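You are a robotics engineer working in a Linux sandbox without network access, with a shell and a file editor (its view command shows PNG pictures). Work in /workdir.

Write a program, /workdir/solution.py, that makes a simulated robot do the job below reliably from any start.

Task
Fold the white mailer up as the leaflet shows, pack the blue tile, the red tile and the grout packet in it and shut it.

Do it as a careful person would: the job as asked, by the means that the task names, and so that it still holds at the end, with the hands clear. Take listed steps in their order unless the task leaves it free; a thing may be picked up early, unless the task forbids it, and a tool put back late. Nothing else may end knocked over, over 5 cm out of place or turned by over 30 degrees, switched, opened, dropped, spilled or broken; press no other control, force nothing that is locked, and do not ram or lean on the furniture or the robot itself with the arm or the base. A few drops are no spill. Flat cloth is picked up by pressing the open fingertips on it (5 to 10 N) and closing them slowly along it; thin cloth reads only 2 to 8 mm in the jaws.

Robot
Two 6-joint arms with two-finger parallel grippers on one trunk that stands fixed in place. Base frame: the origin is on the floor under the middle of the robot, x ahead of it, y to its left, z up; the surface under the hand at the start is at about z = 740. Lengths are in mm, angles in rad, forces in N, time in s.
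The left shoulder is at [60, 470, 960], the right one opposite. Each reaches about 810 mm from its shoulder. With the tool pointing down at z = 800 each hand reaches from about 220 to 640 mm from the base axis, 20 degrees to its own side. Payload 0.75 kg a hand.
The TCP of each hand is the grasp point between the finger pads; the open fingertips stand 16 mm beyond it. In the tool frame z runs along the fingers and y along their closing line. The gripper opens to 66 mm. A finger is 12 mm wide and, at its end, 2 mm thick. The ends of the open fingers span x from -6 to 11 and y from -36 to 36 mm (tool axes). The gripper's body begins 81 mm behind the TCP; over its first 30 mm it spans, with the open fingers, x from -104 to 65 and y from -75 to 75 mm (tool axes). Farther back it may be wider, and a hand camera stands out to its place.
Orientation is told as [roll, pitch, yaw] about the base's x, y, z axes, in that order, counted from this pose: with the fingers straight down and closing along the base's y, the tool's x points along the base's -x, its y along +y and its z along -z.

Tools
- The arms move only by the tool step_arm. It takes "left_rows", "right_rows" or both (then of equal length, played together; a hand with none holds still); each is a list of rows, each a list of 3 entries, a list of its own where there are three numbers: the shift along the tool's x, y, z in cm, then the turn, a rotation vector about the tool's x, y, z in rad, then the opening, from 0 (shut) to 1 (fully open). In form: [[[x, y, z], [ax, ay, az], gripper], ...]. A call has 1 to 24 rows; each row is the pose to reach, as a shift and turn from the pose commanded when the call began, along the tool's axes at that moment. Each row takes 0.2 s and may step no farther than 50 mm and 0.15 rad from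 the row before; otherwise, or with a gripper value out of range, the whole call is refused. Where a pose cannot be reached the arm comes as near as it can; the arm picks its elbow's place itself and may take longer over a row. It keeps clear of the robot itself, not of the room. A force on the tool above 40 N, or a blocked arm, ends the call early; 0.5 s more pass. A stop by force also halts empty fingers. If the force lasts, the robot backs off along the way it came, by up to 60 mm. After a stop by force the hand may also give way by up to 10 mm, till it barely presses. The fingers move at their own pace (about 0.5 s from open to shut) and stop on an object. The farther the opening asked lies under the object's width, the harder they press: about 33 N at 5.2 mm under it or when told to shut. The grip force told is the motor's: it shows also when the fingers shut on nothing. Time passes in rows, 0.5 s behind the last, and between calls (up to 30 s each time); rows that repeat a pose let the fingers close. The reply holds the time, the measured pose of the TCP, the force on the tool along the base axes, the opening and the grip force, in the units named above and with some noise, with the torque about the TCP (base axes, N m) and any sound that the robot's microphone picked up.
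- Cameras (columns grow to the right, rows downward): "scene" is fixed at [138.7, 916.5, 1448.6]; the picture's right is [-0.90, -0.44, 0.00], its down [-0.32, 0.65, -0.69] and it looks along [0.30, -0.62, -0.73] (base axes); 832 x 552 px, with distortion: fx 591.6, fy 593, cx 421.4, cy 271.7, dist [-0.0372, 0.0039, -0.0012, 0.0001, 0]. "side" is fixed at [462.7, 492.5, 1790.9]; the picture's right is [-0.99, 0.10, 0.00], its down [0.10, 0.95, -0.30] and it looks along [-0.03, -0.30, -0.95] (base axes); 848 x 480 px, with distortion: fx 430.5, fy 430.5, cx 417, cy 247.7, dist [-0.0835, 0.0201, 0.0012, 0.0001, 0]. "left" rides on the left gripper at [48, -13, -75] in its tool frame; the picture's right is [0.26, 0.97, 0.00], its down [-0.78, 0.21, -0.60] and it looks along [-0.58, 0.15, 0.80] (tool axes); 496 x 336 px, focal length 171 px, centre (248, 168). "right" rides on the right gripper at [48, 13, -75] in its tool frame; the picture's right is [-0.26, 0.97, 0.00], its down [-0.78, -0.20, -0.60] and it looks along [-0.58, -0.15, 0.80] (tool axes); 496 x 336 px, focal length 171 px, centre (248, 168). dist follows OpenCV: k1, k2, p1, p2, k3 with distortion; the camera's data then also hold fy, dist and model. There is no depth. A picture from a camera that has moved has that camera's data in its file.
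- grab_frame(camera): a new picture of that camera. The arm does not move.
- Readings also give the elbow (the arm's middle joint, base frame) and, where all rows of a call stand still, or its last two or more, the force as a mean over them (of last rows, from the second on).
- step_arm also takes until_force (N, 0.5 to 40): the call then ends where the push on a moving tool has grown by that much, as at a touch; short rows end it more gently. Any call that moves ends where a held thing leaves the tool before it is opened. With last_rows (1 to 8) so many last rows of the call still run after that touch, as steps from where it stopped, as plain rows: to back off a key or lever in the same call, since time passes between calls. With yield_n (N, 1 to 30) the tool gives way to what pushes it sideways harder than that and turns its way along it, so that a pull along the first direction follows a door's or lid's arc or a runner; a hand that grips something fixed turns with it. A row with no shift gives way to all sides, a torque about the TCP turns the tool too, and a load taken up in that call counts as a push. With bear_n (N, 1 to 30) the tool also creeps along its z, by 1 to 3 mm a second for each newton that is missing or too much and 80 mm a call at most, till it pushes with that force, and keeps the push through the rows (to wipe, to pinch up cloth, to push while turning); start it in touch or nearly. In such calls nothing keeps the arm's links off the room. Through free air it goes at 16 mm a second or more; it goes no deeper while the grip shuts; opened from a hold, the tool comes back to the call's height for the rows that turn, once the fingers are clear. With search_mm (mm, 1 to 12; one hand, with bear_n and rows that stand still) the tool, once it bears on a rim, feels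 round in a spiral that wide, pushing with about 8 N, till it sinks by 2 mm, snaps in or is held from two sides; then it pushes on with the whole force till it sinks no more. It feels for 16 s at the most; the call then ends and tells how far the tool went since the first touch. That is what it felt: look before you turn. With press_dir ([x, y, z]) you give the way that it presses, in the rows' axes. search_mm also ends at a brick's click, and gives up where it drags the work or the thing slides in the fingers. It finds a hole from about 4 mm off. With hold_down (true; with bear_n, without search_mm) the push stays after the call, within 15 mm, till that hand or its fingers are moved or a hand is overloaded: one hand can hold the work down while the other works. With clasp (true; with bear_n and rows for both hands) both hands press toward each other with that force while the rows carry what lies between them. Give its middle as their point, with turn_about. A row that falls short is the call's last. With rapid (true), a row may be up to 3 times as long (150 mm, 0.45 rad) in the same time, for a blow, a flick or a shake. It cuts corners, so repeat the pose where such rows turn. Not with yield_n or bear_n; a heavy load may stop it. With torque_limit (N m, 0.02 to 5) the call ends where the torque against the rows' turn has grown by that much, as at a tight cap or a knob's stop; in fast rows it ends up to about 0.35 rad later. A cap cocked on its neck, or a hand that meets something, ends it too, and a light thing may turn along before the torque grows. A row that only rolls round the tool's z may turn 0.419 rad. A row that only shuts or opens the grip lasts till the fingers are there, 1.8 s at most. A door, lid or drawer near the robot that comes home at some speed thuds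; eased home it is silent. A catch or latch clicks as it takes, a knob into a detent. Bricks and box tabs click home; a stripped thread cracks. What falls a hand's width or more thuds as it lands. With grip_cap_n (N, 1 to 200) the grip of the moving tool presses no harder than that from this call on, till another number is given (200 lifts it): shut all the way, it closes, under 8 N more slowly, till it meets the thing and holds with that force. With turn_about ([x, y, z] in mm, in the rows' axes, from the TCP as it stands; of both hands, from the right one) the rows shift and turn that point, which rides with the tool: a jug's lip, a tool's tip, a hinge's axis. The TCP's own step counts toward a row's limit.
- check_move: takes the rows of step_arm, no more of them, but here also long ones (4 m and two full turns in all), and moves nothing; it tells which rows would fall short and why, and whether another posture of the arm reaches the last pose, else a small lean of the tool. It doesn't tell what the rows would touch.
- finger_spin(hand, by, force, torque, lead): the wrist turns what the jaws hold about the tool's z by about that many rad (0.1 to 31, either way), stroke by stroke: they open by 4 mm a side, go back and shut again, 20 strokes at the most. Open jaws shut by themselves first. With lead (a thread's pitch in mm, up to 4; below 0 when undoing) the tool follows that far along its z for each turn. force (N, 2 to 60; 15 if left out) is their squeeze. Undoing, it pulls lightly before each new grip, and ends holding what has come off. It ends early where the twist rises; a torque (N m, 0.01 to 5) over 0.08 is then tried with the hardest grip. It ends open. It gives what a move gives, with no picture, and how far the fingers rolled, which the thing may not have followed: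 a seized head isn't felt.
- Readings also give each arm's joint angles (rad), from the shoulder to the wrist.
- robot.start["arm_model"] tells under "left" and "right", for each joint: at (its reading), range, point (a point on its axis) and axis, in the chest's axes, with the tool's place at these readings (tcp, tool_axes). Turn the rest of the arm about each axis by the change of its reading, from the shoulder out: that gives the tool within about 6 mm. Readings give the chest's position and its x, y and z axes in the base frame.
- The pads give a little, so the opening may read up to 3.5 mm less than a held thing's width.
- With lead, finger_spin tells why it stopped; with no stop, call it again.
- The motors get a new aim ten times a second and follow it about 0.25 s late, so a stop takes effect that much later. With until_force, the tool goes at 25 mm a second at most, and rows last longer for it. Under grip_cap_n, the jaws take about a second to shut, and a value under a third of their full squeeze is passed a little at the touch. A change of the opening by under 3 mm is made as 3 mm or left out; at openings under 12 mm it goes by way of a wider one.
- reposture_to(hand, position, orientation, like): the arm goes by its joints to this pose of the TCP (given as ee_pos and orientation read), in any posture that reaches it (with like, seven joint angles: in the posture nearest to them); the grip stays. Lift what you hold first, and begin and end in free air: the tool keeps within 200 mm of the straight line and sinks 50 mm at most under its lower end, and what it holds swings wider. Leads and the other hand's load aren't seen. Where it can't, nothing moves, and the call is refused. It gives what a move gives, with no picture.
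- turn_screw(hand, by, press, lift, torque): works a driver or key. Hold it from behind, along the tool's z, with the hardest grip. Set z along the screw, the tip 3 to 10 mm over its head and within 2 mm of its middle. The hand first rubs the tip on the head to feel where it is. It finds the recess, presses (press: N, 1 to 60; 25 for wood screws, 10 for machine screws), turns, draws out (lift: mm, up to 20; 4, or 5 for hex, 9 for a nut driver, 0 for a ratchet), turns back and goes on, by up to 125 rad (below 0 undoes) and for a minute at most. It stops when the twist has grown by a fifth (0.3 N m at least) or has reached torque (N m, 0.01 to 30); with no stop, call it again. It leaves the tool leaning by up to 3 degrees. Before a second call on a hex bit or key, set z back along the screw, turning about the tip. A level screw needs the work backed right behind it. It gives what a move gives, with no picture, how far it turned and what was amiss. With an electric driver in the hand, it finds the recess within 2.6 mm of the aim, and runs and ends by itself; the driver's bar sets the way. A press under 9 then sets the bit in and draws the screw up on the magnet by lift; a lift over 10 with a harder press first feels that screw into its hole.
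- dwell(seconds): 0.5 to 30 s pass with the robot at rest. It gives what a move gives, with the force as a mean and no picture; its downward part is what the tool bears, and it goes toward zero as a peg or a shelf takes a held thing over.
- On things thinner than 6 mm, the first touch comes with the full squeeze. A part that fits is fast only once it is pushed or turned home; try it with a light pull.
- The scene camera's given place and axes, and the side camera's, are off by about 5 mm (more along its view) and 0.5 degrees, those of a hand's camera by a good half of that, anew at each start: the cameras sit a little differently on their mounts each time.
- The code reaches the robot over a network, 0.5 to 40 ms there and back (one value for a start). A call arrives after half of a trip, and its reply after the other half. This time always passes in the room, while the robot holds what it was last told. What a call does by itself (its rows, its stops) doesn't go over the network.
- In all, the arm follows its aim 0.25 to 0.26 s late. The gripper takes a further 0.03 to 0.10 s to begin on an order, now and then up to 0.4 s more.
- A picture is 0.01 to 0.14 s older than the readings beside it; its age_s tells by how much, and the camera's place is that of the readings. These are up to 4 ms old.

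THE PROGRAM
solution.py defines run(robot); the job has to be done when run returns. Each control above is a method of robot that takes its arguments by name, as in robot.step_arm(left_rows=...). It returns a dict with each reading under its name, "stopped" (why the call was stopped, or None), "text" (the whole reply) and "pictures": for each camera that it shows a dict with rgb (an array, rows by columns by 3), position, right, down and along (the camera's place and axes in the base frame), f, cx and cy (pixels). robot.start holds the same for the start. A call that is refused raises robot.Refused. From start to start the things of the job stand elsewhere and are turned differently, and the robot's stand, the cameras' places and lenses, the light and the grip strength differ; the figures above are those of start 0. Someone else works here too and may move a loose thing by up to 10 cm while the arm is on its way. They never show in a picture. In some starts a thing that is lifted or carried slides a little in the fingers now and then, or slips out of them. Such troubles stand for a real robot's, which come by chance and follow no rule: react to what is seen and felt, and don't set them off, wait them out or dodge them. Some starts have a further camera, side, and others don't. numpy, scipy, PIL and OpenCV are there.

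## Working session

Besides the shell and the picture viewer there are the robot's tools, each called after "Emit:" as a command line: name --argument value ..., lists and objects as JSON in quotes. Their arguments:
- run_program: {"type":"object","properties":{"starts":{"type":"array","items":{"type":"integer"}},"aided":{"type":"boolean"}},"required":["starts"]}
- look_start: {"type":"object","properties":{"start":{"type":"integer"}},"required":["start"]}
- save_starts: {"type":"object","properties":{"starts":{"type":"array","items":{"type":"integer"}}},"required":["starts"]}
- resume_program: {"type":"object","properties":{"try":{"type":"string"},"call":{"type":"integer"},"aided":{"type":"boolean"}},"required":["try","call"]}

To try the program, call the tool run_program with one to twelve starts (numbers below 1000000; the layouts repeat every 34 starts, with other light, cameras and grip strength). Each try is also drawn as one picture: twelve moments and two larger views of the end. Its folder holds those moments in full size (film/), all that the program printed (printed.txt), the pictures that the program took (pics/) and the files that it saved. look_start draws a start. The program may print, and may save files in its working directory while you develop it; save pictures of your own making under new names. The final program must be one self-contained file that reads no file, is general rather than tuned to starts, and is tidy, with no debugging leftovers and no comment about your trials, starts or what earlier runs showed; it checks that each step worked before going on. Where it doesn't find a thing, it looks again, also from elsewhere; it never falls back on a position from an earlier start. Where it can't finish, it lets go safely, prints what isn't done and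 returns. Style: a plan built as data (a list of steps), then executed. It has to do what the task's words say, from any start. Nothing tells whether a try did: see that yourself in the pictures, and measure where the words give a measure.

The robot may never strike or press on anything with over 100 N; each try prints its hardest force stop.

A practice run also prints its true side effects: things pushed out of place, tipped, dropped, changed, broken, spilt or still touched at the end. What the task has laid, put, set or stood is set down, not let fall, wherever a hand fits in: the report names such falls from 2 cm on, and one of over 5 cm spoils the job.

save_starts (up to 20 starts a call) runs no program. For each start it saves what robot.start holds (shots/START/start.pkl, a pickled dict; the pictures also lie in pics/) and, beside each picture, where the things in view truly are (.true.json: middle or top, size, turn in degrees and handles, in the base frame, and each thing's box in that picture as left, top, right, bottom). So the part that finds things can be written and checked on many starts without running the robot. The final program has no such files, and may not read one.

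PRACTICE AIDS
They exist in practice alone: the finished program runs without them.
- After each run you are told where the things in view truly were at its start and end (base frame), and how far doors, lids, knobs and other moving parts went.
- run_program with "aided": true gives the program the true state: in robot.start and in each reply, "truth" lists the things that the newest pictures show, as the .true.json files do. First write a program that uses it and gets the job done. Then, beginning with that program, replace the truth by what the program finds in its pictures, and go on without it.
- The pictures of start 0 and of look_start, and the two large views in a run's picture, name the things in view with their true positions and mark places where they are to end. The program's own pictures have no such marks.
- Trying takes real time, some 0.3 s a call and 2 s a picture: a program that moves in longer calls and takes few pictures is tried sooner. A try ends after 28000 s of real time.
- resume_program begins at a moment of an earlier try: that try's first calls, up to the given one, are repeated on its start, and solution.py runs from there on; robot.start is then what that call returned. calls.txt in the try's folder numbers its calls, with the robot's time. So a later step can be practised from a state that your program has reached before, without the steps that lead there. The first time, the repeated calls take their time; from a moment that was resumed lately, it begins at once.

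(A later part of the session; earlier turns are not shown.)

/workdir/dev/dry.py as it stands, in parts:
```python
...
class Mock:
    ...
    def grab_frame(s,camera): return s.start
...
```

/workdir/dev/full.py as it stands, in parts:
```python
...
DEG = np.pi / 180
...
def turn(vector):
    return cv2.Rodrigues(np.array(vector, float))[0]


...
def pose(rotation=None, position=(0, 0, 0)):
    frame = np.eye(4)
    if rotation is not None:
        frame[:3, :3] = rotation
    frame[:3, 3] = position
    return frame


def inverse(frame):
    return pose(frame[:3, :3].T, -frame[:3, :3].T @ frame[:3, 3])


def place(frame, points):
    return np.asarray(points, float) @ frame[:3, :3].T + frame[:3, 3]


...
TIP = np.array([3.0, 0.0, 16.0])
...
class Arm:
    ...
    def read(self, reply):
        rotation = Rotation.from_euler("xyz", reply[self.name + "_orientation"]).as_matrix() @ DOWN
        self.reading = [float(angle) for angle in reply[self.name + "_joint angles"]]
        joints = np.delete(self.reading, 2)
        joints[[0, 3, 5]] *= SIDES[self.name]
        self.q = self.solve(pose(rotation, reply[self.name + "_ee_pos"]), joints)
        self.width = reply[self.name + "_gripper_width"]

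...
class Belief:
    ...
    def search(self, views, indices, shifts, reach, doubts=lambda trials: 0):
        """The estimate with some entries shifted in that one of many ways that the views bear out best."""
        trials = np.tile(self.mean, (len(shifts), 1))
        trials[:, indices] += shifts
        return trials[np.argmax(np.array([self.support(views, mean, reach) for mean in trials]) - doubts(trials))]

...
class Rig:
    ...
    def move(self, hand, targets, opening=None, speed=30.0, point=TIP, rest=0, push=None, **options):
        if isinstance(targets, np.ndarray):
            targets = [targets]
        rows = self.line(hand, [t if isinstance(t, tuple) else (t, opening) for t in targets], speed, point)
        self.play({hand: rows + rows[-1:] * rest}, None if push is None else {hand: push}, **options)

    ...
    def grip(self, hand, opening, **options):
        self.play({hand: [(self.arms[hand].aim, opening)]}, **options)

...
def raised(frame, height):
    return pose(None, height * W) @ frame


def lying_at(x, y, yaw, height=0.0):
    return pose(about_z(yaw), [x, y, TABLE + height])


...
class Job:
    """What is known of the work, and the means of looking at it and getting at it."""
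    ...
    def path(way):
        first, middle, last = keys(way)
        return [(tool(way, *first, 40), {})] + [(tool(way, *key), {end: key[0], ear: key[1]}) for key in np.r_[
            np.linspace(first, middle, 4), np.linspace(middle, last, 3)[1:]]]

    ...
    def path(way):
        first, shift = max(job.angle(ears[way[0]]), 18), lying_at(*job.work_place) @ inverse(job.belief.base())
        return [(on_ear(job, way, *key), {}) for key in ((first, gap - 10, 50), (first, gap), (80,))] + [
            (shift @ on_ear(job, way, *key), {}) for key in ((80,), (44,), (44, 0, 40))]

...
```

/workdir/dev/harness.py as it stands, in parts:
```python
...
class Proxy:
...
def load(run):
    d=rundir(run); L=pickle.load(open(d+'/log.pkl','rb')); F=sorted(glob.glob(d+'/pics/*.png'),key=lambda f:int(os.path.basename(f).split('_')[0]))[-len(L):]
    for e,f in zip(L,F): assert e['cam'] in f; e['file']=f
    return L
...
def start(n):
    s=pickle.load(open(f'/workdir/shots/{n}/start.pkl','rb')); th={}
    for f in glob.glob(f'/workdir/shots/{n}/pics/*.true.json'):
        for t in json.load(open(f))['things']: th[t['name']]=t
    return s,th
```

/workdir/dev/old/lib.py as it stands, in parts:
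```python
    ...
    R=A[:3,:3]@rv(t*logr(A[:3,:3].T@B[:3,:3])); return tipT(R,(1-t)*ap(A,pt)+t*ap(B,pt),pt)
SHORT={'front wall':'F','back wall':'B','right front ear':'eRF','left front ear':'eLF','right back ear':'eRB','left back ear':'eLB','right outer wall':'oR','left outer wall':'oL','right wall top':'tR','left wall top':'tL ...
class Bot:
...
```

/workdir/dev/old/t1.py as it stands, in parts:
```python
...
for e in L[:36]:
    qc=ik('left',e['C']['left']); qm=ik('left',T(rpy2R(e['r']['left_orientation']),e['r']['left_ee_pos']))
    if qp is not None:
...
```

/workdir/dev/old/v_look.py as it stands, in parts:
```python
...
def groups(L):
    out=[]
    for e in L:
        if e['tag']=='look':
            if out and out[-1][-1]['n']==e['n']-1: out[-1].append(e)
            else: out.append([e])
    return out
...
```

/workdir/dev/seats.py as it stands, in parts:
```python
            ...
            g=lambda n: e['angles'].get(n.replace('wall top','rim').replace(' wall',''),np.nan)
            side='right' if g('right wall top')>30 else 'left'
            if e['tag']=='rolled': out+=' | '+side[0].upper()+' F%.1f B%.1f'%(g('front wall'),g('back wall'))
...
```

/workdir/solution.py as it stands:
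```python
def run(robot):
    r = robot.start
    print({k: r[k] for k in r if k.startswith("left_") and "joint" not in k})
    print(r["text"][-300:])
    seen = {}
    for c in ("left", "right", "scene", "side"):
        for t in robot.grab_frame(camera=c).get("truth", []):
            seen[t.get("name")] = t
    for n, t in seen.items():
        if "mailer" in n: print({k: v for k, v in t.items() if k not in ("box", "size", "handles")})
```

```bash
cd /workdir; cat dev/stub.py; sed -n 1,8p dev/harness.py | cut -c1-200; sed -n 40,65p dev/harness.py | cut -c1-220; sed -n 88,147p dev/harness.py | cut -c1-220
```

```text
import sys, traceback
sys.path.insert(0, '/workdir/dev')
def run(robot):
    import exp
    exp.run(robot)
"""practice wrapper: logging, marks for resuming; the program itself (full.py) never sees the truth"""
import os; os.environ.setdefault('OMP_NUM_THREADS','1')
import pickle,glob,copy,traceback,time,sys,json
import full
from full import *
np.set_printoptions(precision=1,suppress=True,linewidth=200,legacy='1.25')
LONG={'front wall':'front','back wall':'back','lid':'lid','tuck flap':'tuck'}
for s in SIDES: LONG.update({f'{s} outer wall':f'{s} outer',f'{s} wall top':f'{s} rim',f'{s} inner wall':f'{s} inner',f'{s} lid wing':f'{s} wing',f'{s} front ear':f'{s} front ear',f'{s} back ear':f'{s
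def truth():
    """what has truly changed since it was last told"""
    m=H.th.get('white mailer')
    if m is None: return ''
    now={**{short(k):v for k,v in H.angles().items()},'x':m['centre'][0],'y':m['centre'][1],'yaw':m['yaw'],'tilt':m['tilt']}
    new={k:v for k,v in now.items() if abs(v-H.told.get(k,0))>1.6}; H.told.update(new)
    return '| '+' '.join(f'{k}={v:.0f}' for k,v in new.items())
def wrong(job):
    A=H.angles(); a=job.belief.angles(); m=H.th.get('white mailer'); out=[]
    for k,v in A.items():
        if 'rim' in k: continue
        e=a[k]
        if 'inner' in k: r=k.replace('inner','rim'); e+=a[r]; v+=A.get(r,v)
        if abs(e-v)>4: out.append(f'{short(k)}~{e:.0f}/{v:.0f}')
    if m and np.linalg.norm(d:=job.belief.mean[:2]-m['centre'][:2]-H.__dict__.get('off',0))>4: out.append('d~%.0f,%.0f'%tuple(d)); H.off=H.__dict__.get('off',0)+d
    return ' '.join(out)
def note(job,tag,hand='left',cam=None,point=TIP,thing=None):
    rig=job.rig
    if tag in CFG.get('faults',[]) and CFG['faults'][0]==tag: CFG['faults'].pop(0); raise Failure('injected at '+tag)
    if thing:
        name,f=thing; t=H.th.get(name); yaw=np.arctan2(f[1,0],f[0,0])/DEG
        return say(tag,name[:4],'%.0f %.0f %.0f %.0f'%(*f[:3,3],yaw),'| err %.0f %.0f %.0f yaw %.0f tilt %.0f'%(*(f[:3,3]-[*t['centre'][:2],t['foot_top_z'][0]]),(yaw-t['yaw']+90)%180-90,t['tilt']) if t else '')
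    if tag.startswith(('blank','calib','route','!')): return say(tag,truth())
    if cam and CFG.get('pics',1): rig.view(cam); H.log[-1]['tag']=tag[:12]
    B=rig.belief.base()
    say(tag,hand[0].upper(),place(inverse(B),place(rig.tool(hand),point)).round().astype(int),'miss',rig.miss(hand,point)@B[:3,:3],'g',rig.arms[hand].width,'F',(np.array(H.r[hand+'_wrist_force'])@B[:3,:3]).round().astype
def call(job,f,*a):
    r=_call(job,f,*a); fr=sys._getframe(1).f_locals
    if 'step' in fr and f is not fr['step'].test[0]:
        i=[s.purpose for s in FULL_PLAN].index(fr['step'].purpose); j=FULL_PLAN[i].moves.index((f,*a)); name=' '.join([f.__name__,*map(str,a)])
        rb=job.rig.robot; job.rig.robot=None; H.marks[H.n]=(name,(i,j),H.r['time_s'],pickle.dumps(job),dict(H.th)); job.rig.robot=rb
        say('MARK',name,'t=%.0f real %.0f'%(H.r['time_s'],time.time()-H.t0))
        if name.startswith(CFG.get('stop','?')): raise Stop()
        if CFG.get('faults') and CFG['faults'][0].lstrip('+')==name and not CFG['faults'].pop(0).startswith('+'): raise Failure('injected after '+name)
    return r
def printed(*a):
    print(*a); e=sys.exc_info()[1]
    say('PRINT',*a,'@'+' < '.join(f'{f.name}:{f.lineno}' for f in traceback.extract_tb(e.__traceback__)[:2:-1]) if e else '',truth())
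    H.fails=H.__dict__.get('fails',0)+1
    if H.fails>CFG.get('fails',99): raise Stop()
Rig.view,Belief.observe,full.call,full.print=view,observe,call,printed
FULL_PLAN=list(PLAN)
def resumed(robot):
    best=None
    for f in sorted(glob.glob('/workdir/runs/*_'+os.getcwd().rsplit('_',1)[1]+'/marks2.pkl')):
        for n,(name,ij,t,blob,th) in pickle.load(open(f,'rb')).items():
            if abs(t-robot.start['time_s'])<12:
                job=pickle.loads(blob)
                d=sum(np.linalg.norm(a.forward(a.q)[:3,3]-robot.start[h+'_ee_pos']) for h,a in job.rig.arms.items())+abs(t-robot.start['time_s'])*.3
                if best is None or d<=best[0]: best=(d,name,ij,n,job,th,f)
    d,name,ij,H.n,job,th,f=best; H.th={**th,**H.th}; job.rig.robot=H; say('resumed',f[14:-11],name,round(d,1))
    for a in job.rig.arms.values(): a.read(robot.start); a.__dict__.setdefault('pressing',a.name in job.ways)
    job.rig.__dict__.setdefault('casts',dict.fromkeys(job.cameras,CREAM))
    job.last_seen={n:(s if np.ndim(s:=job.__dict__.get('last_seen',{}).get(n,[450,0]))==2 else lying_at(*s,0)) for n in GOODS}
    upgrade(job)
    for k in('tippy','cramped'): job.__dict__.setdefault(k,False)
    return job,ij
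def upgrade(job):
    if 'stowed' not in job.__dict__: job.stowed={n:inverse(job.belief.base())@job.things.pop(n) for n in GOODS if n in job.things and lies_in_box(job,n)}
    job.rig.__dict__.setdefault('casts',dict.fromkeys(job.cameras,CREAM))
    job.last_seen={n:(s if np.ndim(s:=job.__dict__.get('last_seen',{}).get(n,[450,0]))==2 else lying_at(*s,0)) for n in GOODS}
    return job
def session(robot,main=None,**cfg):
    global H
    H=Proxy(robot); CFG.update(cfg)
    try:
        if robot.start['time_s']>.5:
            job,(i,j)=resumed(robot); rest=FULL_PLAN[i].moves[j+1:]; asked=[]
            def test(job): asked.append(1); return len(asked)>1 and _call(job,*FULL_PLAN[i].test)
            first=[Step(FULL_PLAN[i].purpose,(test,),rest)]+FULL_PLAN[i+1:]; through=full.work_through
            def once(job):
                full.PLAN=first; full.work_through=through
                try: s=through(job); return FULL_PLAN[i] if s is first[0] else s
                finally: full.PLAN=FULL_PLAN
            full.work_through=once
        else: job=Job(H)
        H.job=job
        if main: main(job)
        else:
            def made(robot): full.Job=Job; return job
            full.Job=made; full.run(H)
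        say('END',fmt(job.belief.angles()),truth())
    except Stop: say('STOP')
    except Exception as e: H.p('  File "',' < '.join(f'{f.name}:{f.lineno}' for f in traceback.extract_tb(e.__traceback__)[:0:-1]),repr(e))
    finally: pickle.dump(H.log,open('log.pkl','wb')); pickle.dump(H.marks,open('marks2.pkl','wb'))
# ---- offline helpers
```

```bash
cd /workdir; cp dev/exp.py dev/exp_085.py; cp dev/stub.py solution.py; cat > dev/seatx.py <<'E'
from harness import *
import harness
B=lying_at(370,259,-94*DEG); Ub,Vb=B[:3,0],B[:3,1]
def setup(robot):
    global rig,H
    H=harness.H=Proxy(robot); job=Job(H); H.job=job; rig=job.rig; rig.arms['left'].opening=0; rig.arms['right'].opening=0
    return rig
def tell(tag):
    A={}
    for c in ('left','scene'):
        for t in H.grab_frame(camera=c).get('truth',[]): A[t['name'].replace('white mailer','').strip()]=t
    g=lambda n:A.get(n,{}).get('now',np.nan); m=A['']
    print(tag,'rim %.0f in %.0f F %.1f B %.1f'%(g('right wall top'),g('right inner wall'),g('front wall'),g('back wall')),m['centre'],m['tilt'],'tip',place(inverse(B),place(rig.tool('left'),TIP)).round(),'g',rig.arms['left'].width,'F',np.round(H.r['left_wrist_force']),'clicks',rig.clicks)
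def turned(deg,axis,tool=None,at=None):
    tool=rig.tool('left') if tool is None else tool; p=place(tool,TIP) if at is None else at
    return pose(None,p)@pose(turn(deg*DEG*axis))@pose(None,-p)@tool
E
cat > dev/exp.py <<'E'
from seatx import *
def run(robot):
    rig=setup(robot); t0=rig.tool('left'); tell('start')
    rig.move("left", raised(t0, -7), 0, 3, rest=2, push=-15 * W, grip_cap_n=8); tell('seated')
    rig.move("left", rig.tool("left"), 0)
    for k in range(3):
        rig.grip("left", 13, grip_cap_n=200); tell('open')
        rig.move("left", turned(11,Vb,t0), rest=1)
        rig.grip("left", 0); tell('shut')
        rig.move("left", turned(-11,Vb), 0, 4); tell('rock')
        with suppress(Failure): rig.move("left", turned(-12,Vb), 0, 4)
        tell('rock more')
        if rig.clicks>1: break
E
```

```text
(no output)
```

Emit:
resume_program --try "087_start8023" --call 327 --aided true

```text
start 8023: the program crashed; ended at 562 s after 0 calls; force stops 0; side effects: sample box right side is still touched; sample box right inner is still touched; picture: runs/089_start8023/film.png
truly, at the start (base frame, mm): white mailer middle [386.0, 282.0, 741.0], turned -58.0 degrees; blue tile middle [364.0, -165.0, 757.0], turned -49.0 degrees; white mailer inside top [389.0, 284.0, 742.0], turned -58.0 degrees; red tile middle [429.0, -111.0, 757.0], turned -49.0 degrees; grout packet middle [495.0, -57.0, 758.0], turned -54.0 degrees; sample board middle [429.0, -111.0, 744.0], turned -51.0 degrees; white mailer front wall middle [305.0, 232.0, 741.0], turned to 0.0 degrees (shut 90.0, open 0.0); white mailer right outer wall middle [454.0, 172.0, 741.0], turned to 0.0 degrees (shut 90.0, open 0.0); white mailer right front ear middle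 [370.0, 130.0, 741.0], turned to -0.0 degrees (shut 90.0, open 0.0); white mailer right wall top middle [473.0, 141.0, 741.0], turned to 0.0 degrees (shut 90.0, open 0.0); white mailer back wall middle [466.0, 332.0, 741.0], turned to -0.0 degrees (shut 90.0, open 0.0); white mailer right back ear middle [528.0, 229.0, 741.0], turned to 0.0 degrees (shut 90.0, open 0.0); white mailer right inner wall middle [492.0, 110.0, 741.0], turned to 0.0 degrees (shut 90.0, open 0.0); white mailer left outer wall middle [317.0, 393.0, 741.0], turned to -0.0 degrees (shut 90.0, open 0.0); white mailer left front ear middle [243.0, 336.0, 741.0], turned to -0.0 degrees (shut 90.0, open 0.0); white mailer left back ear middle [402.0, 434.0, 741.0], turned to 0.0 degrees (shut 90.0, open 0.0)
truly, at the end (base frame, mm): white mailer middle [370.0, 259.0, 742.0], turned -94.0 degrees; blue tile middle [364.0, -165.0, 757.0], turned -49.0 degrees; white mailer inside top [374.0, 258.0, 743.0], turned -94.0 degrees; red tile middle [429.0, -111.0, 757.0], turned -49.0 degrees; grout packet middle [495.0, -57.0, 758.0], turned -54.0 degrees; white mailer right back ear middle [398.0, 163.0, 774.0], turned to 89.9 degrees (shut 90.0, open 0.0); white mailer right wall top middle [365.0, 166.0, 811.0], turned to 59.9 degrees (shut 90.0, open 0.0); white mailer right inner wall middle [364.0, 167.0, 779.0], turned to 119.9 degrees (shut 90.0, open 0.0); white mailer right outer wall middle [364.0, 163.0, 776.0], turned to 90.3 degrees (shut 90.0, open 0.0); white mailer right lid wing middle [466.0, 139.0, 854.0], turned to 0.4 degrees (shut 90.0, open 0.0); white mailer back wall middle [431.0, 254.0, 775.0], turned to 89.5 degrees (shut 90.0, open 0.0); white mailer front wall middle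 [310.0, 263.0, 777.0], turned to 90.6 degrees (shut 90.0, open 0.0); white mailer lid middle [473.0, 252.0, 853.0], turned to -41.4 degrees (shut 90.0, open 0.0); white mailer left inner wall middle [376.0, 350.0, 777.0], turned to 91.8 degrees (shut 90.0, open 0.0); white mailer left back ear middle [410.0, 350.0, 774.0], turned to 89.6 degrees (shut 90.0, open 0.0); white mailer left wall top middle [377.0, 352.0, 810.0], turned to 88.3 degrees (shut 90.0, open 0.0)
truly, parts that move: white mailer front wall turns from 90 (shut) to 0 (open) degrees: 0 at the start, 0 to 90.6 on the way, 90.6 at the end; white mailer right outer wall turns from 90 (shut) to 0 (open) degrees: 0 at the start, 0 to 90.3 on the way, 90.3 at the end; white mailer right front ear turns from 90 (shut) to 0 (open) degrees: -0 at the start, -0 to 89.9 on the way, 89.9 at the end; white mailer right wall top turns from 90 (shut) to 0 (open) degrees: 0 at the start, 0 to 59.9 on the way, 59.9 at the end; white mailer back wall turns from 90 (shut) to 0 (open) degrees: -0 at the start, -0 to 89.5 on the way, 89.5 at the end; white mailer right back ear turns from 90 (shut) to 0 (open) degrees: 0 at the start, 0 to 89.9 on the way, 89.9 at the end; white mailer right inner wall turns from 90 (shut) to 0 (open) degrees: 0 at the start, 0 to 119.9 on the way, 119.9 at the end; white mailer left outer wall turns from 90 (shut) to 0 (open) degrees: -0 at the start, -0 to -0 on the way, -0 at the end
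Traceback (most recent call last):
  File "solution.py", line 5, in run
    exp.run(robot)
    ~~~~~~~^^^^^^^
  File "/workdir/dev/exp.py", line 3, in run
    rig=setup(robot); t0=rig.tool('left'); tell('start')
  File "/workdir/dev/seatx.py", line 6, in setup
    H=harness.H=Proxy(robot); job=Job(H); H.job=job; rig=job.rig; rig.arms['left'].opening=0; rig.arms['right'].opening=0
                                  ~~~^^^
  File "/workdir/dev/full.py", line 1125, in __init__
    self.rig = Rig(robot)
               ~~~^^^^^^^
  File "/workdir/dev/full.py", line 813, in __init__
    self.arms = {name: Arm(name, robot.start) for name in ("left", "right")}
                       ~~~^^^^^^^^^^^^^^^^^^^
  File "/workdir/dev/full.py", line 140, in __init__
    self.mount = inverse(self.forward(self.q)) @ camera_pose(start["pictures"][name])
                                                             ~~~~~~~~~~~~~~~~~^^^^^^
KeyError: 'left'
```

```bash
cd /workdir; python3 - <<'E'
s=open('dev/seatx.py').read()
s=s.replace("    H=harness.H=Proxy(robot);","    for c in ('left','right','scene'): robot.start['pictures'].update(robot.grab_frame(camera=c)['pictures'])\n    H=harness.H=Proxy(robot);")
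open('dev/seatx.py','w').write(s)
E
sed -n 11,38p dev/harness.py | cut -c1-160
```

```text
class Proxy:
    def __init__(s,robot):
        s.rb=robot; s.start=robot.start; s.Refused=robot.Refused; s.n=0; s.th={}; s.when={}; s.told={}; s.f=open('log.txt','w'); s.log=[]; s.marks={}; s.r=robot
    def take(s,r):
        for t in r.get('truth') or []: s.th[t['name']]=t; s.when[t['name']]=s.n
    def p(s,*a): print(*a,file=s.f,flush=True)
    def __getattr__(s,name):
        if name.startswith('_'): raise AttributeError(name)
        def call(**k):
            drop=name=='step_arm' and s.dropping(k)
            r=getattr(s.rb,name)(**k); s.n+=1; s.take(r)
            if drop:
                h=drop; z=[0,0,0]; g=min((r[h+'_gripper_width']+9)/66,1); r=dict(s.rb.step_arm(**{h+'_rows':[[z,z,g]]*3+[[z,z,0]]})); s.n+=1; s.take(r)
                r['stopped']=f'stopped in row {len(k[h+"_rows"])} ({h} hand): the held thing left the tool (injected)'; s.p(s.n,'!dropped at',np.round(r[h+'_ee_
            if name!='grab_frame': s.r=r; s.moved=s.n
            for l in r['text'].split('\n'):
                if l and not l.startswith(('left_','right_','chest','time_s','taken','left joints','right joints','stops so')): s.p('  >',s.n,l[:150])
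            return r
        return call
    def dropping(s,k):
        """CFG['drops']: after so many rows with a load, one after another, the load is let fall"""
        D=CFG.get('drops'); job=s.__dict__.get('job')
        for h in SIDES if D and job else ():
            if h+'_rows' in k and job.rig.arms[h].load is not None and 'until_force' not in k:
                if D[0]<=len(k[h+'_rows']): k[h+'_rows']=k[h+'_rows'][:D.pop(0)]; return h
                D[0]-=len(k[h+'_rows'])
    def angles(s): return {LONG[n[13:]]:t['now'] for n,t in s.th.items() if n[13:] in LONG and s.when.get(n,-1)>=s.moved}
H=None
```

Emit:
resume_program --try "087_start8023" --call 327 --aided true

```text
start 8023: the program ran to its end; ended at 587 s after 50 calls; force stops 0; side effects: sample box right side is still touched; sample box right inner is still touched; picture: runs/090_start8023/film.png
truly, at the start (base frame, mm): white mailer middle [386.0, 282.0, 741.0], turned -58.0 degrees; blue tile middle [364.0, -165.0, 757.0], turned -49.0 degrees; white mailer inside top [389.0, 284.0, 742.0], turned -58.0 degrees; red tile middle [429.0, -111.0, 757.0], turned -49.0 degrees; grout packet middle [495.0, -57.0, 758.0], turned -54.0 degrees; sample board middle [429.0, -111.0, 744.0], turned -51.0 degrees; white mailer front wall middle [305.0, 232.0, 741.0], turned to 0.0 degrees (shut 90.0, open 0.0); white mailer right outer wall middle [454.0, 172.0, 741.0], turned to 0.0 degrees (shut 90.0, open 0.0); white mailer right front ear middle [370.0, 130.0, 741.0], turned to -0.0 degrees (shut 90.0, open 0.0); white mailer right wall top middle [473.0, 141.0, 741.0], turned to 0.0 degrees (shut 90.0, open 0.0); white mailer back wall middle [466.0, 332.0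, 741.0], turned to -0.0 degrees (shut 90.0, open 0.0); white mailer right back ear middle [528.0, 229.0, 741.0], turned to 0.0 degrees (shut 90.0, open 0.0); white mailer right inner wall middle [492.0, 110.0, 741.0], turned to 0.0 degrees (shut 90.0, open 0.0); white mailer left outer wall middle [317.0, 393.0, 741.0], turned to -0.0 degrees (shut 90.0, open 0.0); white mailer left front ear middle [243.0, 336.0, 741.0], turned to -0.0 degrees (shut 90.0, open 0.0); white mailer left back ear middle [402.0, 434.0, 741.0], turned to 0.0 degrees (shut 90.0, open 0.0)
truly, at the end (base frame, mm): white mailer middle [377.0, 259.0, 746.0], turned -95.0 degrees; blue tile middle [364.0, -165.0, 757.0], turned -49.0 degrees; white mailer inside top [381.0, 258.0, 747.0], turned -95.0 degrees; red tile middle [429.0, -111.0, 757.0], turned -49.0 degrees; grout packet middle [495.0, -57.0, 758.0], turned -54.0 degrees; white mailer right back ear middle [402.0, 164.0, 783.0], turned to 90.0 degrees (shut 90.0, open 0.0); white mailer right wall top middle [368.0, 170.0, 820.0], turned to 60.6 degrees (shut 90.0, open 0.0); white mailer right inner wall middle [368.0, 170.0, 787.0], turned to 119.2 degrees (shut 90.0, open 0.0); white mailer right outer wall middle [368.0, 165.0, 785.0], turned to 90.4 degrees (shut 90.0, open 0.0); white mailer right lid wing middle [466.0, 142.0, 868.0], turned to 0.4 degrees (shut 90.0, open 0.0); white mailer back wall middle [438.0, 255.0, 780.0], turned to 89.5 degrees (shut 90.0, open 0.0); white mailer front wall middle [317.0, 266.0, 779.0], turned to 90.6 degrees (shut 90.0, open 0.0); white mailer lid middle [476.0, 255.0, 861.0], turned to -37.8 degrees (shut 90.0, open 0.0); white mailer left inner wall middle [386.0, 351.0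, 776.0], turned to 91.8 degrees (shut 90.0, open 0.0); white mailer left back ear middle [420.0, 350.0, 774.0], turned to 89.6 degrees (shut 90.0, open 0.0); white mailer left wall top middle [386.0, 355.0, 809.0], turned to 88.2 degrees (shut 90.0, open 0.0)
truly, parts that move: white mailer front wall turns from 90 (shut) to 0 (open) degrees: 0 at the start, 0 to 90.6 on the way, 90.6 at the end; white mailer right outer wall turns from 90 (shut) to 0 (open) degrees: 0 at the start, 0 to 90.4 on the way, 90.4 at the end; white mailer right front ear turns from 90 (shut) to 0 (open) degrees: -0 at the start, -0 to 89.9 on the way, 89.9 at the end; white mailer right wall top turns from 90 (shut) to 0 (open) degrees: 0 at the start, 0 to 60.9 on the way, 60.6 at the end; white mailer back wall turns from 90 (shut) to 0 (open) degrees: -0 at the start, -0 to 89.5 on the way, 89.5 at the end; white mailer right back ear turns from 90 (shut) to 0 (open) degrees: 0 at the start, 0 to 90 on the way, 90 at the end; white mailer right inner wall turns from 90 (shut) to 0 (open) degrees: 0 at the start, 0 to 124.3 on the way, 119.2 at the end; white mailer left outer wall turns from 90 (shut) to 0 (open) degrees: -0 at the start, -0 to -0 on the way, -0 at the end
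start rim 59 in 121 F 90.6 B 89.5 [369.0, 260.0, 742.0] 1 tip [94. 25. 42.] g 5.4 F [ 1. -2.  1.] clicks 0
seated rim 61 in 119 F 90.6 B 89.5 [369.0, 263.0, 741.0] 0 tip [91. 21. 30.] g 6.5 F [ 5. -5. 12.] clicks 0
open rim 57 in 115 F 90.6 B 89.5 [368.0, 261.0, 741.0] 0 tip [90. 20. 28.] g 13.3 F [ 2. -3.  2.] clicks 0
shut rim 56 in 124 F 90.6 B 89.5 [373.0, 262.0, 764.0] 7 tip [94. 25. 44.] g 5.0 F [-6.  8.  1.] clicks 0
rock rim 57 in 123 F 90.6 B 89.5 [373.0, 257.0, 748.0] 4 tip [93. 24. 44.] g 5.0 F [ 8. -7. -5.] clicks 0
rock more rim 60 in 120 F 90.6 B 89.5 [374.0, 258.0, 751.0] 6 tip [94. 24. 49.] g 7.6 F [ 5. -6.  4.] clicks 0
open rim 56 in 119 F 90.6 B 89.5 [373.0, 256.0, 750.0] 5 tip [95. 23. 49.] g 13.0 F [-2.  1.  1.] clicks 0
shut rim 55 in 124 F 90.6 B 89.5 [373.0, 264.0, 759.0] 7 tip [92. 25. 43.] g 5.0 F [-4.  5.  1.] clicks 0
rock rim 56 in 124 F 90.6 B 89.5 [374.0, 260.0, 746.0] 3 tip [92. 25. 44.] g 5.0 F [ 7. -8. -3.] clicks 0
rock more rim 58 in 122 F 90.6 B 89.5 [374.0, 260.0, 749.0] 4 tip [92. 24. 48.] g 8.3 F [ 7. -5.  3.] clicks 0
open rim 55 in 120 F 90.6 B 89.5 [374.0, 260.0, 747.0] 3 tip [93. 24. 48.] g 12.2 F [-1.  1.  2.] clicks 0
shut rim 56 in 123 F 90.6 B 89.5 [375.0, 263.0, 753.0] 6 tip [93. 26. 42.] g 5.0 F [-2.  2.  1.] clicks 0
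rock rim 57 in 123 F 90.6 B 89.5 [376.0, 259.0, 743.0] 1 tip [94. 27. 43.] g 5.0 F [ 7. -8. -3.] clicks 0
rock more rim 61 in 119 F 90.6 B 89.5 [377.0, 259.0, 746.0] 3 tip [95. 27. 48.] g 8.6 F [ 4. -4.  2.] clicks 0
```

```bash
cd /workdir; cat > dev/exp.py <<'E'
from seatx import *
def run(robot):
    rig=setup(robot); t0=rig.tool('left'); tell('start')
    for cap,push in ((12,22),(16,28),(20,32)):
        try: rig.move("left", raised(t0, -7), 0, 3, rest=2, push=-push * W, grip_cap_n=cap)
        except Failure as e: print(e)
        tell('seated %d'%cap); print(H.r['left_grasp_force'])
        rig.move("left", rig.tool("left"), 0)
        if rig.clicks>1: break
        rig.grip("left", 13, grip_cap_n=200)
        rig.move("left", t0, rest=1)
        rig.grip("left", 5); tell('shut'); print(H.r['left_grasp_force'])
E
```

```text
(no output)
```

Emit:
resume_program --try "087_start8023" --call 327 --aided true

```text
start 8023: the program crashed; ended at 565 s after 10 calls; force stops 0; side effects: sample box right side is still touched; sample box right inner is still touched; picture: runs/091_start8023/film.png
truly, at the start (base frame, mm): white mailer middle [386.0, 282.0, 741.0], turned -58.0 degrees; blue tile middle [364.0, -165.0, 757.0], turned -49.0 degrees; white mailer inside top [389.0, 284.0, 742.0], turned -58.0 degrees; red tile middle [429.0, -111.0, 757.0], turned -49.0 degrees; grout packet middle [495.0, -57.0, 758.0], turned -54.0 degrees; sample board middle [429.0, -111.0, 744.0], turned -51.0 degrees; white mailer front wall middle [305.0, 232.0, 741.0], turned to 0.0 degrees (shut 90.0, open 0.0); white mailer right outer wall middle [454.0, 172.0, 741.0], turned to 0.0 degrees (shut 90.0, open 0.0); white mailer right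 front ear middle [370.0, 130.0, 741.0], turned to -0.0 degrees (shut 90.0, open 0.0); white mailer right wall top middle [473.0, 141.0, 741.0], turned to 0.0 degrees (shut 90.0, open 0.0); white mailer back wall middle [466.0, 332.0, 741.0], turned to -0.0 degrees (shut 90.0, open 0.0); white mailer right back ear middle [528.0, 229.0, 741.0], turned to 0.0 degrees (shut 90.0, open 0.0); white mailer right inner wall middle [492.0, 110.0, 741.0], turned to 0.0 degrees (shut 90.0, open 0.0); white mailer left outer wall middle [317.0, 393.0, 741.0], turned to -0.0 degrees (shut 90.0, open 0.0); white mailer left front ear middle [243.0, 336.0, 741.0], turned to -0.0 degrees (shut 90.0, open 0.0); white mailer left back ear middle [402.0, 434.0, 741.0], turned to 0.0 degrees (shut 90.0, open 0.0)
truly, at the end (base frame, mm): white mailer middle [369.0, 263.0, 741.0], turned -95.0 degrees; blue tile middle [364.0, -165.0, 757.0], turned -49.0 degrees; white mailer inside top [373.0, 262.0, 742.0], turned -95.0 degrees; red tile middle [429.0, -111.0, 757.0], turned -49.0 degrees; grout packet middle [495.0, -57.0, 758.0], turned -54.0 degrees; white mailer right back ear middle [394.0, 166.0, 774.0], turned to 90.0 degrees (shut 90.0, open 0.0); white mailer right inner wall middle [361.0, 172.0, 778.0], turned to 115.9 degrees (shut 90.0, open 0.0); white mailer right outer wall middle [360.0, 167.0, 775.0], turned to 90.3 degrees (shut 90.0, open 0.0); white mailer right wall top middle [360.0, 170.0, 810.0], turned to 64.0 degrees (shut 90.0, open 0.0); white mailer back wall middle [430.0, 257.0, 775.0], turned to 89.5 degrees (shut 90.0, open 0.0); white mailer right lid wing middle [460.0, 141.0, 855.0], turned to 0.4 degrees (shut 90.0, open 0.0); white mailer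 front wall middle [308.0, 268.0, 775.0], turned to 90.6 degrees (shut 90.0, open 0.0); white mailer lid middle [469.0, 254.0, 854.0], turned to -40.9 degrees (shut 90.0, open 0.0); white mailer left inner wall middle [377.0, 353.0, 776.0], turned to 91.8 degrees (shut 90.0, open 0.0); white mailer left back ear middle [411.0, 353.0, 774.0], turned to 89.6 degrees (shut 90.0, open 0.0); white mailer left wall top middle [377.0, 356.0, 809.0], turned to 88.3 degrees (shut 90.0, open 0.0)
truly, parts that move: white mailer front wall turns from 90 (shut) to 0 (open) degrees: 0 at the start, 0 to 90.6 on the way, 90.6 at the end; white mailer right outer wall turns from 90 (shut) to 0 (open) degrees: 0 at the start, 0 to 90.3 on the way, 90.3 at the end; white mailer right front ear turns from 90 (shut) to 0 (open) degrees: -0 at the start, -0 to 89.9 on the way, 89.9 at the end; white mailer right wall top turns from 90 (shut) to 0 (open) degrees: 0 at the start, 0 to 64 on the way, 64 at the end; white mailer back wall turns from 90 (shut) to 0 (open) degrees: -0 at the start, -0 to 89.5 on the way, 89.5 at the end; white mailer right back ear turns from 90 (shut) to 0 (open) degrees: 0 at the start, 0 to 90 on the way, 90 at the end; white mailer right inner wall turns from 90 (shut) to 0 (open) degrees: 0 at the start, 0 to 120.9 on the way, 115.9 at the end; white mailer left outer wall turns from 90 (shut) to 0 (open) degrees: -0 at the start, -0 to -0 on the way, -0 at the end
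start rim 59 in 121 F 90.6 B 89.5 [369.0, 261.0, 742.0] 1 tip [92. 25. 42.] g 5.4 F [-2.  0.  1.] clicks 0
seated 12 rim 64 in 116 F 90.6 B 89.5 [369.0, 263.0, 741.0] 0 tip [91. 20. 30.] g 6.5 F [ 5. -6. 18.] clicks 0
Traceback (most recent call last):
  File "solution.py", line 5, in run
    exp.run(robot)
    ~~~~~~~^^^^^^^
  File "/workdir/dev/exp.py", line 7, in run
    tell('seated %d'%cap); print(H.r['left_grasp_force'])
                                 ^^^
AttributeError: 'NoneType' object has no attribute 'r'
```

```bash
cd /workdir; sed -i "s/'clicks',rig.clicks)/'N',H.r['left_grasp_force'],'clicks',rig.clicks)/" dev/seatx.py; cat > dev/exp.py <<'E'
from seatx import *
def run(robot):
    rig=setup(robot); t0=rig.tool('left')
    for cap,push in ((16,28),(20,33),(24,36)):
        try: rig.move("left", raised(t0, -7), 0, 3, rest=2, push=-push * W, grip_cap_n=cap)
        except Failure as e: print(e)
        tell('seated %d'%cap)
        rig.move("left", rig.tool("left"), 0); tell('relieved')
        if rig.clicks>1: break
        rig.grip("left", 13, grip_cap_n=200)
        rig.move("left", t0, rest=1); tell('open')
        rig.grip("left", 5); tell('shut')
E
```

```text
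(no output)
```

Emit:
resume_program --try "087_start8023" --call 327 --aided true

```text
start 8023: the program ran to its end; ended at 582 s after 44 calls; force stops 0; side effects: sample box right side is still touched; sample box right inner is still touched; picture: runs/092_start8023/film.png
truly, at the start (base frame, mm): white mailer middle [386.0, 282.0, 741.0], turned -58.0 degrees; blue tile middle [364.0, -165.0, 757.0], turned -49.0 degrees; white mailer inside top [389.0, 284.0, 742.0], turned -58.0 degrees; red tile middle [429.0, -111.0, 757.0], turned -49.0 degrees; grout packet middle [495.0, -57.0, 758.0], turned -54.0 degrees; sample board middle [429.0, -111.0, 744.0], turned -51.0 degrees; white mailer front wall middle [305.0, 232.0, 741.0], turned to 0.0 degrees (shut 90.0, open 0.0); white mailer right outer wall middle [454.0, 172.0, 741.0], turned to 0.0 degrees (shut 90.0, open 0.0); white mailer right front ear middle [370.0, 130.0, 741.0], turned to -0.0 degrees (shut 90.0, open 0.0); white mailer right wall top middle [473.0, 141.0, 741.0], turned to 0.0 degrees (shut 90.0, open 0.0); white mailer back wall middle [466.0, 332.0, 741.0], turned to -0.0 degrees (shut 90.0, open 0.0); white mailer right back ear middle [528.0, 229.0, 741.0], turned to 0.0 degrees (shut 90.0, open 0.0); white mailer right inner wall middle [492.0, 110.0, 741.0], turned to 0.0 degrees (shut 90.0, open 0.0); white mailer left outer wall middle [317.0, 393.0, 741.0], turned to -0.0 degrees (shut 90.0, open 0.0); white mailer left front ear middle [243.0, 336.0, 741.0], turned to -0.0 degrees (shut 90.0, open 0.0); white mailer left back ear middle [402.0, 434.0, 741.0], turned to 0.0 degrees (shut 90.0, open 0.0)
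truly, at the end (base frame, mm): white mailer middle [375.0, 257.0, 749.0], turned -95.0 degrees; blue tile middle [364.0, -165.0, 757.0], turned -49.0 degrees; white mailer inside top [379.0, 257.0, 750.0], turned -95.0 degrees; red tile middle [429.0, -111.0, 757.0], turned -49.0 degrees; grout packet middle [495.0, -57.0, 758.0], turned -54.0 degrees; white mailer right back ear middle [400.0, 164.0, 789.0], turned to 89.6 degrees (shut 90.0, open 0.0); white mailer right inner wall middle [367.0, 170.0, 793.0], turned to 115.7 degrees (shut 90.0, open 0.0); white mailer right outer wall middle [366.0, 165.0, 791.0], turned to 90.0 degrees (shut 90.0, open 0.0); white mailer right wall top middle [367.0, 170.0, 825.0], turned to 64.4 degrees (shut 90.0, open 0.0); white mailer back wall middle [436.0, 255.0, 783.0], turned to 89.5 degrees (shut 90.0, open 0.0); white mailer right lid wing middle [466.0, 145.0, 872.0], turned to 0.4 degrees (shut 90.0, open 0.0); white mailer front wall middle [315.0, 266.0, 782.0], turned to 90.6 degrees (shut 90.0, open 0.0); white mailer lid middle [476.0, 257.0, 862.0], turned to -40.5 degrees (shut 90.0, open 0.0); white mailer left inner wall middle [383.0, 351.0, 776.0], turned to 91.8 degrees (shut 90.0, open 0.0); white mailer left back ear middle [417.0, 350.0, 774.0], turned to 89.6 degrees (shut 90.0, open 0.0); white mailer left wall top middle [384.0, 356.0, 809.0], turned to 88.3 degrees (shut 90.0, open 0.0)
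truly, parts that move: white mailer front wall turns from 90 (shut) to 0 (open) degrees: 0 at the start, 0 to 90.6 on the way, 90.6 at the end; white mailer right outer wall turns from 90 (shut) to 0 (open) degrees: 0 at the start, 0 to 90.3 on the way, 90 at the end; white mailer right front ear turns from 90 (shut) to 0 (open) degrees: -0 at the start, -0 to 89.9 on the way, 89.6 at the end; white mailer right wall top turns from 90 (shut) to 0 (open) degrees: 0 at the start, 0 to 74.4 on the way, 64.4 at the end; white mailer back wall turns from 90 (shut) to 0 (open) degrees: -0 at the start, -0 to 89.5 on the way, 89.5 at the end; white mailer right back ear turns from 90 (shut) to 0 (open) degrees: 0 at the start, 0 to 90 on the way, 89.6 at the end; white mailer right inner wall turns from 90 (shut) to 0 (open) degrees: 0 at the start, 0 to 120.6 on the way, 115.7 at the end; white mailer left outer wall turns from 90 (shut) to 0 (open) degrees: -0 at the start, -0 to -0 on the way, -0 at the end
seated 16 rim 66 in 114 F 90.6 B 89.5 [369.0, 262.0, 741.0] 0 tip [92. 21. 32.] g 5.8 F [ 5. -7. 26.] N 16.1 clicks 0
relieved rim 66 in 114 F 90.6 B 89.5 [368.0, 262.0, 741.0] 0 tip [91. 21. 32.] g 5.8 F [0. 1. 3.] N 16.1 clicks 0
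open rim 58 in 112 F 90.6 B 89.5 [370.0, 252.0, 748.0] 4 tip [95. 24. 45.] g 13.0 F [-1.  0. -6.] N 0.6 clicks 0
shut rim 62 in 118 F 90.6 B 89.5 [373.0, 256.0, 748.0] 4 tip [95. 24. 45.] g 5.8 F [ 2. -2. -0.] N 5.6 clicks 0
seated 20 rim 74 in 106 F 90.6 B 89.5 [366.0, 267.0, 741.0] 0 tip [87. 16. 30.] g 5.8 F [ 4. -4. 31.] N 19.0 clicks 0
relieved rim 74 in 106 F 90.6 B 89.5 [366.0, 267.0, 741.0] 0 tip [87. 16. 30.] g 5.8 F [ 3. -3.  2.] N 19.9 clicks 0
open rim 63 in 108 F 90.6 B 89.5 [369.0, 254.0, 748.0] 4 tip [93. 23. 44.] g 13.0 F [ 1. -2. -6.] N 0.5 clicks 0
shut rim 65 in 115 F 90.6 B 89.5 [372.0, 257.0, 748.0] 4 tip [94. 24. 44.] g 5.4 F [0. 0. 0.] N 26.1 clicks 0
seated 24 rim 71 in 110 F 90.6 B 89.5 [365.0, 269.0, 741.0] 0 tip [85. 15. 30.] g 5.4 F [-1. -1. 38.] N 26.4 clicks 0
relieved rim 72 in 109 F 90.6 B 89.5 [365.0, 269.0, 741.0] 0 tip [85. 14. 30.] g 5.4 F [ 6. -6.  2.] N 27.0 clicks 0
open rim 62 in 111 F 90.6 B 89.5 [371.0, 256.0, 748.0] 4 tip [92. 25. 43.] g 11.2 F [-0. -1. -5.] N 1.3 clicks 0
shut rim 64 in 116 F 90.6 B 89.5 [375.0, 257.0, 749.0] 5 tip [93. 26. 45.] g 5.0 F [ 2. -1. -1.] N 30.4 clicks 0
```

```bash
cd /workdir; cat > dev/exp.py <<'E'
from seatx import *
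def run(robot):
    rig=setup(robot); tell('start')
E
```

```text
(no output)
```

Emit:
resume_program --try "087_start8023" --call 323 --aided true

```text
start 8023: the program ran to its end; ended at 554 s after 7 calls; force stops 0; side effects: sample box right inner is still touched; picture: runs/093_start8023/film.png
truly, at the start (base frame, mm): white mailer middle [386.0, 282.0, 741.0], turned -58.0 degrees; blue tile middle [364.0, -165.0, 757.0], turned -49.0 degrees; white mailer inside top [389.0, 284.0, 742.0], turned -58.0 degrees; red tile middle [429.0, -111.0, 757.0], turned -49.0 degrees; grout packet middle [495.0, -57.0, 758.0], turned -54.0 degrees; sample board middle [429.0, -111.0, 744.0], turned -51.0 degrees; white mailer front wall middle [305.0, 232.0, 741.0], turned to 0.0 degrees (shut 90.0, open 0.0); white mailer right outer wall middle [454.0, 172.0, 741.0], turned to 0.0 degrees (shut 90.0, open 0.0); white mailer right front ear middle [370.0, 130.0, 741.0], turned to -0.0 degrees (shut 90.0, open 0.0); white mailer right wall top middle [473.0, 141.0, 741.0], turned to 0.0 degrees (shut 90.0, open 0.0); white mailer back wall middle [466.0, 332.0, 741.0], turned to -0.0 degrees (shut 90.0, open 0.0); white mailer right back ear middle [528.0, 229.0, 741.0], turned to 0.0 degrees (shut 90.0, open 0.0); white mailer right inner wall middle [492.0, 110.0, 741.0], turned to 0.0 degrees (shut 90.0, open 0.0); white mailer left outer wall middle [317.0, 393.0, 741.0], turned to -0.0 degrees (shut 90.0, open 0.0); white mailer left front ear middle [243.0, 336.0, 741.0], turned to -0.0 degrees (shut 90.0, open 0.0); white mailer left back ear middle [402.0, 434.0, 741.0], turned to 0.0 degrees (shut 90.0, open 0.0)
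truly, at the end (base frame, mm): white mailer middle [360.0, 264.0, 741.0], turned -95.0 degrees; blue tile middle [364.0, -165.0, 757.0], turned -49.0 degrees; white mailer inside top [364.0, 263.0, 742.0], turned -95.0 degrees; red tile middle [429.0, -111.0, 757.0], turned -49.0 degrees; grout packet middle [495.0, -57.0, 758.0], turned -54.0 degrees; white mailer right inner wall middle [354.0, 197.0, 811.0], turned to 10.2 degrees (shut 90.0, open 0.0); white mailer right wall top middle [351.0, 162.0, 809.0], turned to 85.3 degrees (shut 90.0, open 0.0); white mailer right back ear middle [386.0, 167.0, 774.0], turned to 89.1 degrees (shut 90.0, open 0.0); white mailer right outer wall middle [352.0, 164.0, 775.0], turned to 82.6 degrees (shut 90.0, open 0.0); white mailer right lid wing middle [453.0, 142.0, 854.0], turned to 0.4 degrees (shut 90.0, open 0.0); white mailer right front ear middle [319.0, 173.0, 773.0], turned to 89.3 degrees (shut 90.0, open 0.0); white mailer lid middle [461.0, 255.0, 853.0], turned to -41.5 degrees (shut 90.0, open 0.0); white mailer back wall middle [421.0, 259.0, 775.0], turned to 89.4 degrees (shut 90.0, open 0.0); white mailer front wall middle [299.0, 269.0, 775.0], turned to 90.5 degrees (shut 90.0, open 0.0); white mailer left wall top middle [367.0, 357.0, 809.0], turned to 88.3 degrees (shut 90.0, open 0.0); white mailer tuck flap middle [522.0, 251.0, 921.0], turned to 0.0 degrees (shut 90.0, open 0.0)
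truly, parts that move: white mailer front wall turns from 90 (shut) to 0 (open) degrees: 0 at the start, -0.1 to 91.7 on the way, 90.5 at the end; white mailer right outer wall turns from 90 (shut) to 0 (open) degrees: 0 at the start, -3.2 to 86.6 on the way, 82.6 at the end; white mailer right front ear turns from 90 (shut) to 0 (open) degrees: -0 at the start, -0 to 145.8 on the way, 89.3 at the end; white mailer right wall top turns from 90 (shut) to 0 (open) degrees: 0 at the start, -0.3 to 85.3 on the way, 85.3 at the end; white mailer back wall turns from 90 (shut) to 0 (open) degrees: -0 at the start, -0.1 to 91.3 on the way, 89.4 at the end; white mailer right back ear turns from 90 (shut) to 0 (open) degrees: 0 at the start, 0 to 145.9 on the way, 89.1 at the end; white mailer right inner wall turns from 90 (shut) to 0 (open) degrees: 0 at the start, 0 to 13.4 on the way, 10.2 at the end; white mailer left outer wall turns from 90 (shut) to 0 (open) degrees: -0 at the start, -0 to 115 on the way, 89.6 at the end
start rim 85 in 10 F 90.5 B 89.4 [360.0, 264.0, 741.0] 0 tip [78.  9. 92.] g 65.5 F [ 3. -2. -3.] N 0.2 clicks 0
```

```bash
cd /workdir/dev; python3 - <<'E'
from harness import *
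import re
R=[]
for d in sorted(glob.glob('/workdir/runs/*_start*')):
    r,s=re.search(r'(\d+)_start(\d+)',d).groups()
    if int(r)<69 or not os.path.exists(d+'/log.pkl'): continue
    L=[e for e in load(f'{r}:{s}') if e['tag'] in('rolled','squeezed')]
    for a,b in zip(L,L[1:]):
        if a['tag']=='rolled' and b['tag']=='squeezed':
            A,B=a['angles'],b['angles']; side='right' if A.get('right rim',0)>30 else 'left'
            R.append((side[0],A.get(side+' rim',0),A.get(side+' inner',0),B.get(side+' rim',0),A.get('front',0),A.get('back',0),s))
for side in 'lr':
    print(side,' | '.join('%.0f/%.0f>%.0f %.1f %.1f'%x[1:6] for x in sorted(R) if x[0]==side and x[1]<100.5))
    X=np.array([x[1:6] for x in R if x[0]==side and x[1]>=100.5 and x[1]+x[2]>150]); print(len(X),X.mean(0),X.std(0),np.corrcoef(X.T)[2]*10)
E
```

```text
l 
62 [103.2  59.6  74.   88.4  89.7] [0.5 1.  4.8 0.8 0.9] [ 2.  -1.1 10.   1.7 -1.7]
r 57/31>57 90.5 89.1 | 60/32>60 90.8 89.6 | 61/32>60 90.7 88.8 | 86/77>78 89.0 88.6 | 88/76>73 88.5 88.2 | 90/76>74 88.9 89.1 | 91/73>73 89.0 89.0 | 91/72>83 88.9 88.6 | 93/70>73 88.8 88.8 | 93/70>74 90.2 89.3 | 95/45>102 90.1 89.9 | 95/68>74 89.0 88.8 | 98/64>78 90.1 89.5 | 100/62>78 90.0 89.5 | 100/63>78 89.7 89.8 | 100/62>73 90.7 90.0 | 100/61>75 89.6 89.4 | 100/62>81 90.1 89.5 | 100/63>68 90.2 89.9 | 100/61>78 90.2 89.6 | 100/62>74 90.1 89.9 | 100/64>76 90.1 89.6 | 100/62>76 89.8 89.5 | 100/62>76 89.4 89.7 | 100/62>77 90.0 89.7 | 100/62>78 89.6 89.4 | 100/62>77 89.7 89.7 | 100/62>78 90.2 90.0 | 100/62>77 90.1 90.0 | 100/63>75 90.5 89.5
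31 [101.3  61.7  77.8  89.4  89.3] [1.  1.7 4.5 0.5 0.5] [-1.7  0.8 10.   0.1  2.2]
```

```bash
cd /workdir; grep -h "taken L" runs/085_start70{33,25,14,13}/log.txt | awk '$1<420' | cut -c1-110; cat > dev/exp.py <<'E'
from seatx import *
from scipy.spatial.transform import Rotation as Ro
CAP,TILT,DOWN=16,11,0
def run(robot):
    rig=setup(robot); rig.arms['left'].opening=20; tell('start'); t1=rig.tool('left')
    d=Ro.from_euler('xyz',[-0.066,-0.208,-0.092]).as_matrix()@Ro.from_euler('xyz',robot.start['left_orientation']).as_matrix().T
    t0=raised(pose(d@t1[:3,:3],t1[:3,3]+np.subtract([389.6,164.0,798.2],robot.start['left_ee_pos'])),-DOWN)
    rig.move('left',turned(TILT,Vb,t0),0,rest=2,grip_cap_n=CAP); tell('squeezed')
    rig.grip('left',0); tell('waited')
    up=turned(-TILT,Vb); rig.move('left',up,0,4); tell('rocked')
    for cap,push in ((8,15),(14,25)):
        if rig.clicks>1: break
        rig.move("left", raised(rig.tool('left'), -5), 0, 3, rest=2, push=-push * W, grip_cap_n=cap); tell('seated %d'%cap)
E
```

```text
334 taken L [80 21 99] miss [ 0.9  0.2 -1.4] g 65.8 F [-3 -5  4] | rr=72
349 taken L [77 23 98] miss [ 1.5 -1.1 -0.3] g 65.9 F [-4 -7  4] | rr=73
346 taken L [80 23 84] miss [ 1.5 -1.1 -0.9] g 65.5 F [-4 -7  4] | ro=87 rr=84
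337 taken L [80 27 91] miss [-0.1  0.6 -0.2] g 65.3 F [-3 -7  3] | ro=82 rr=88
```

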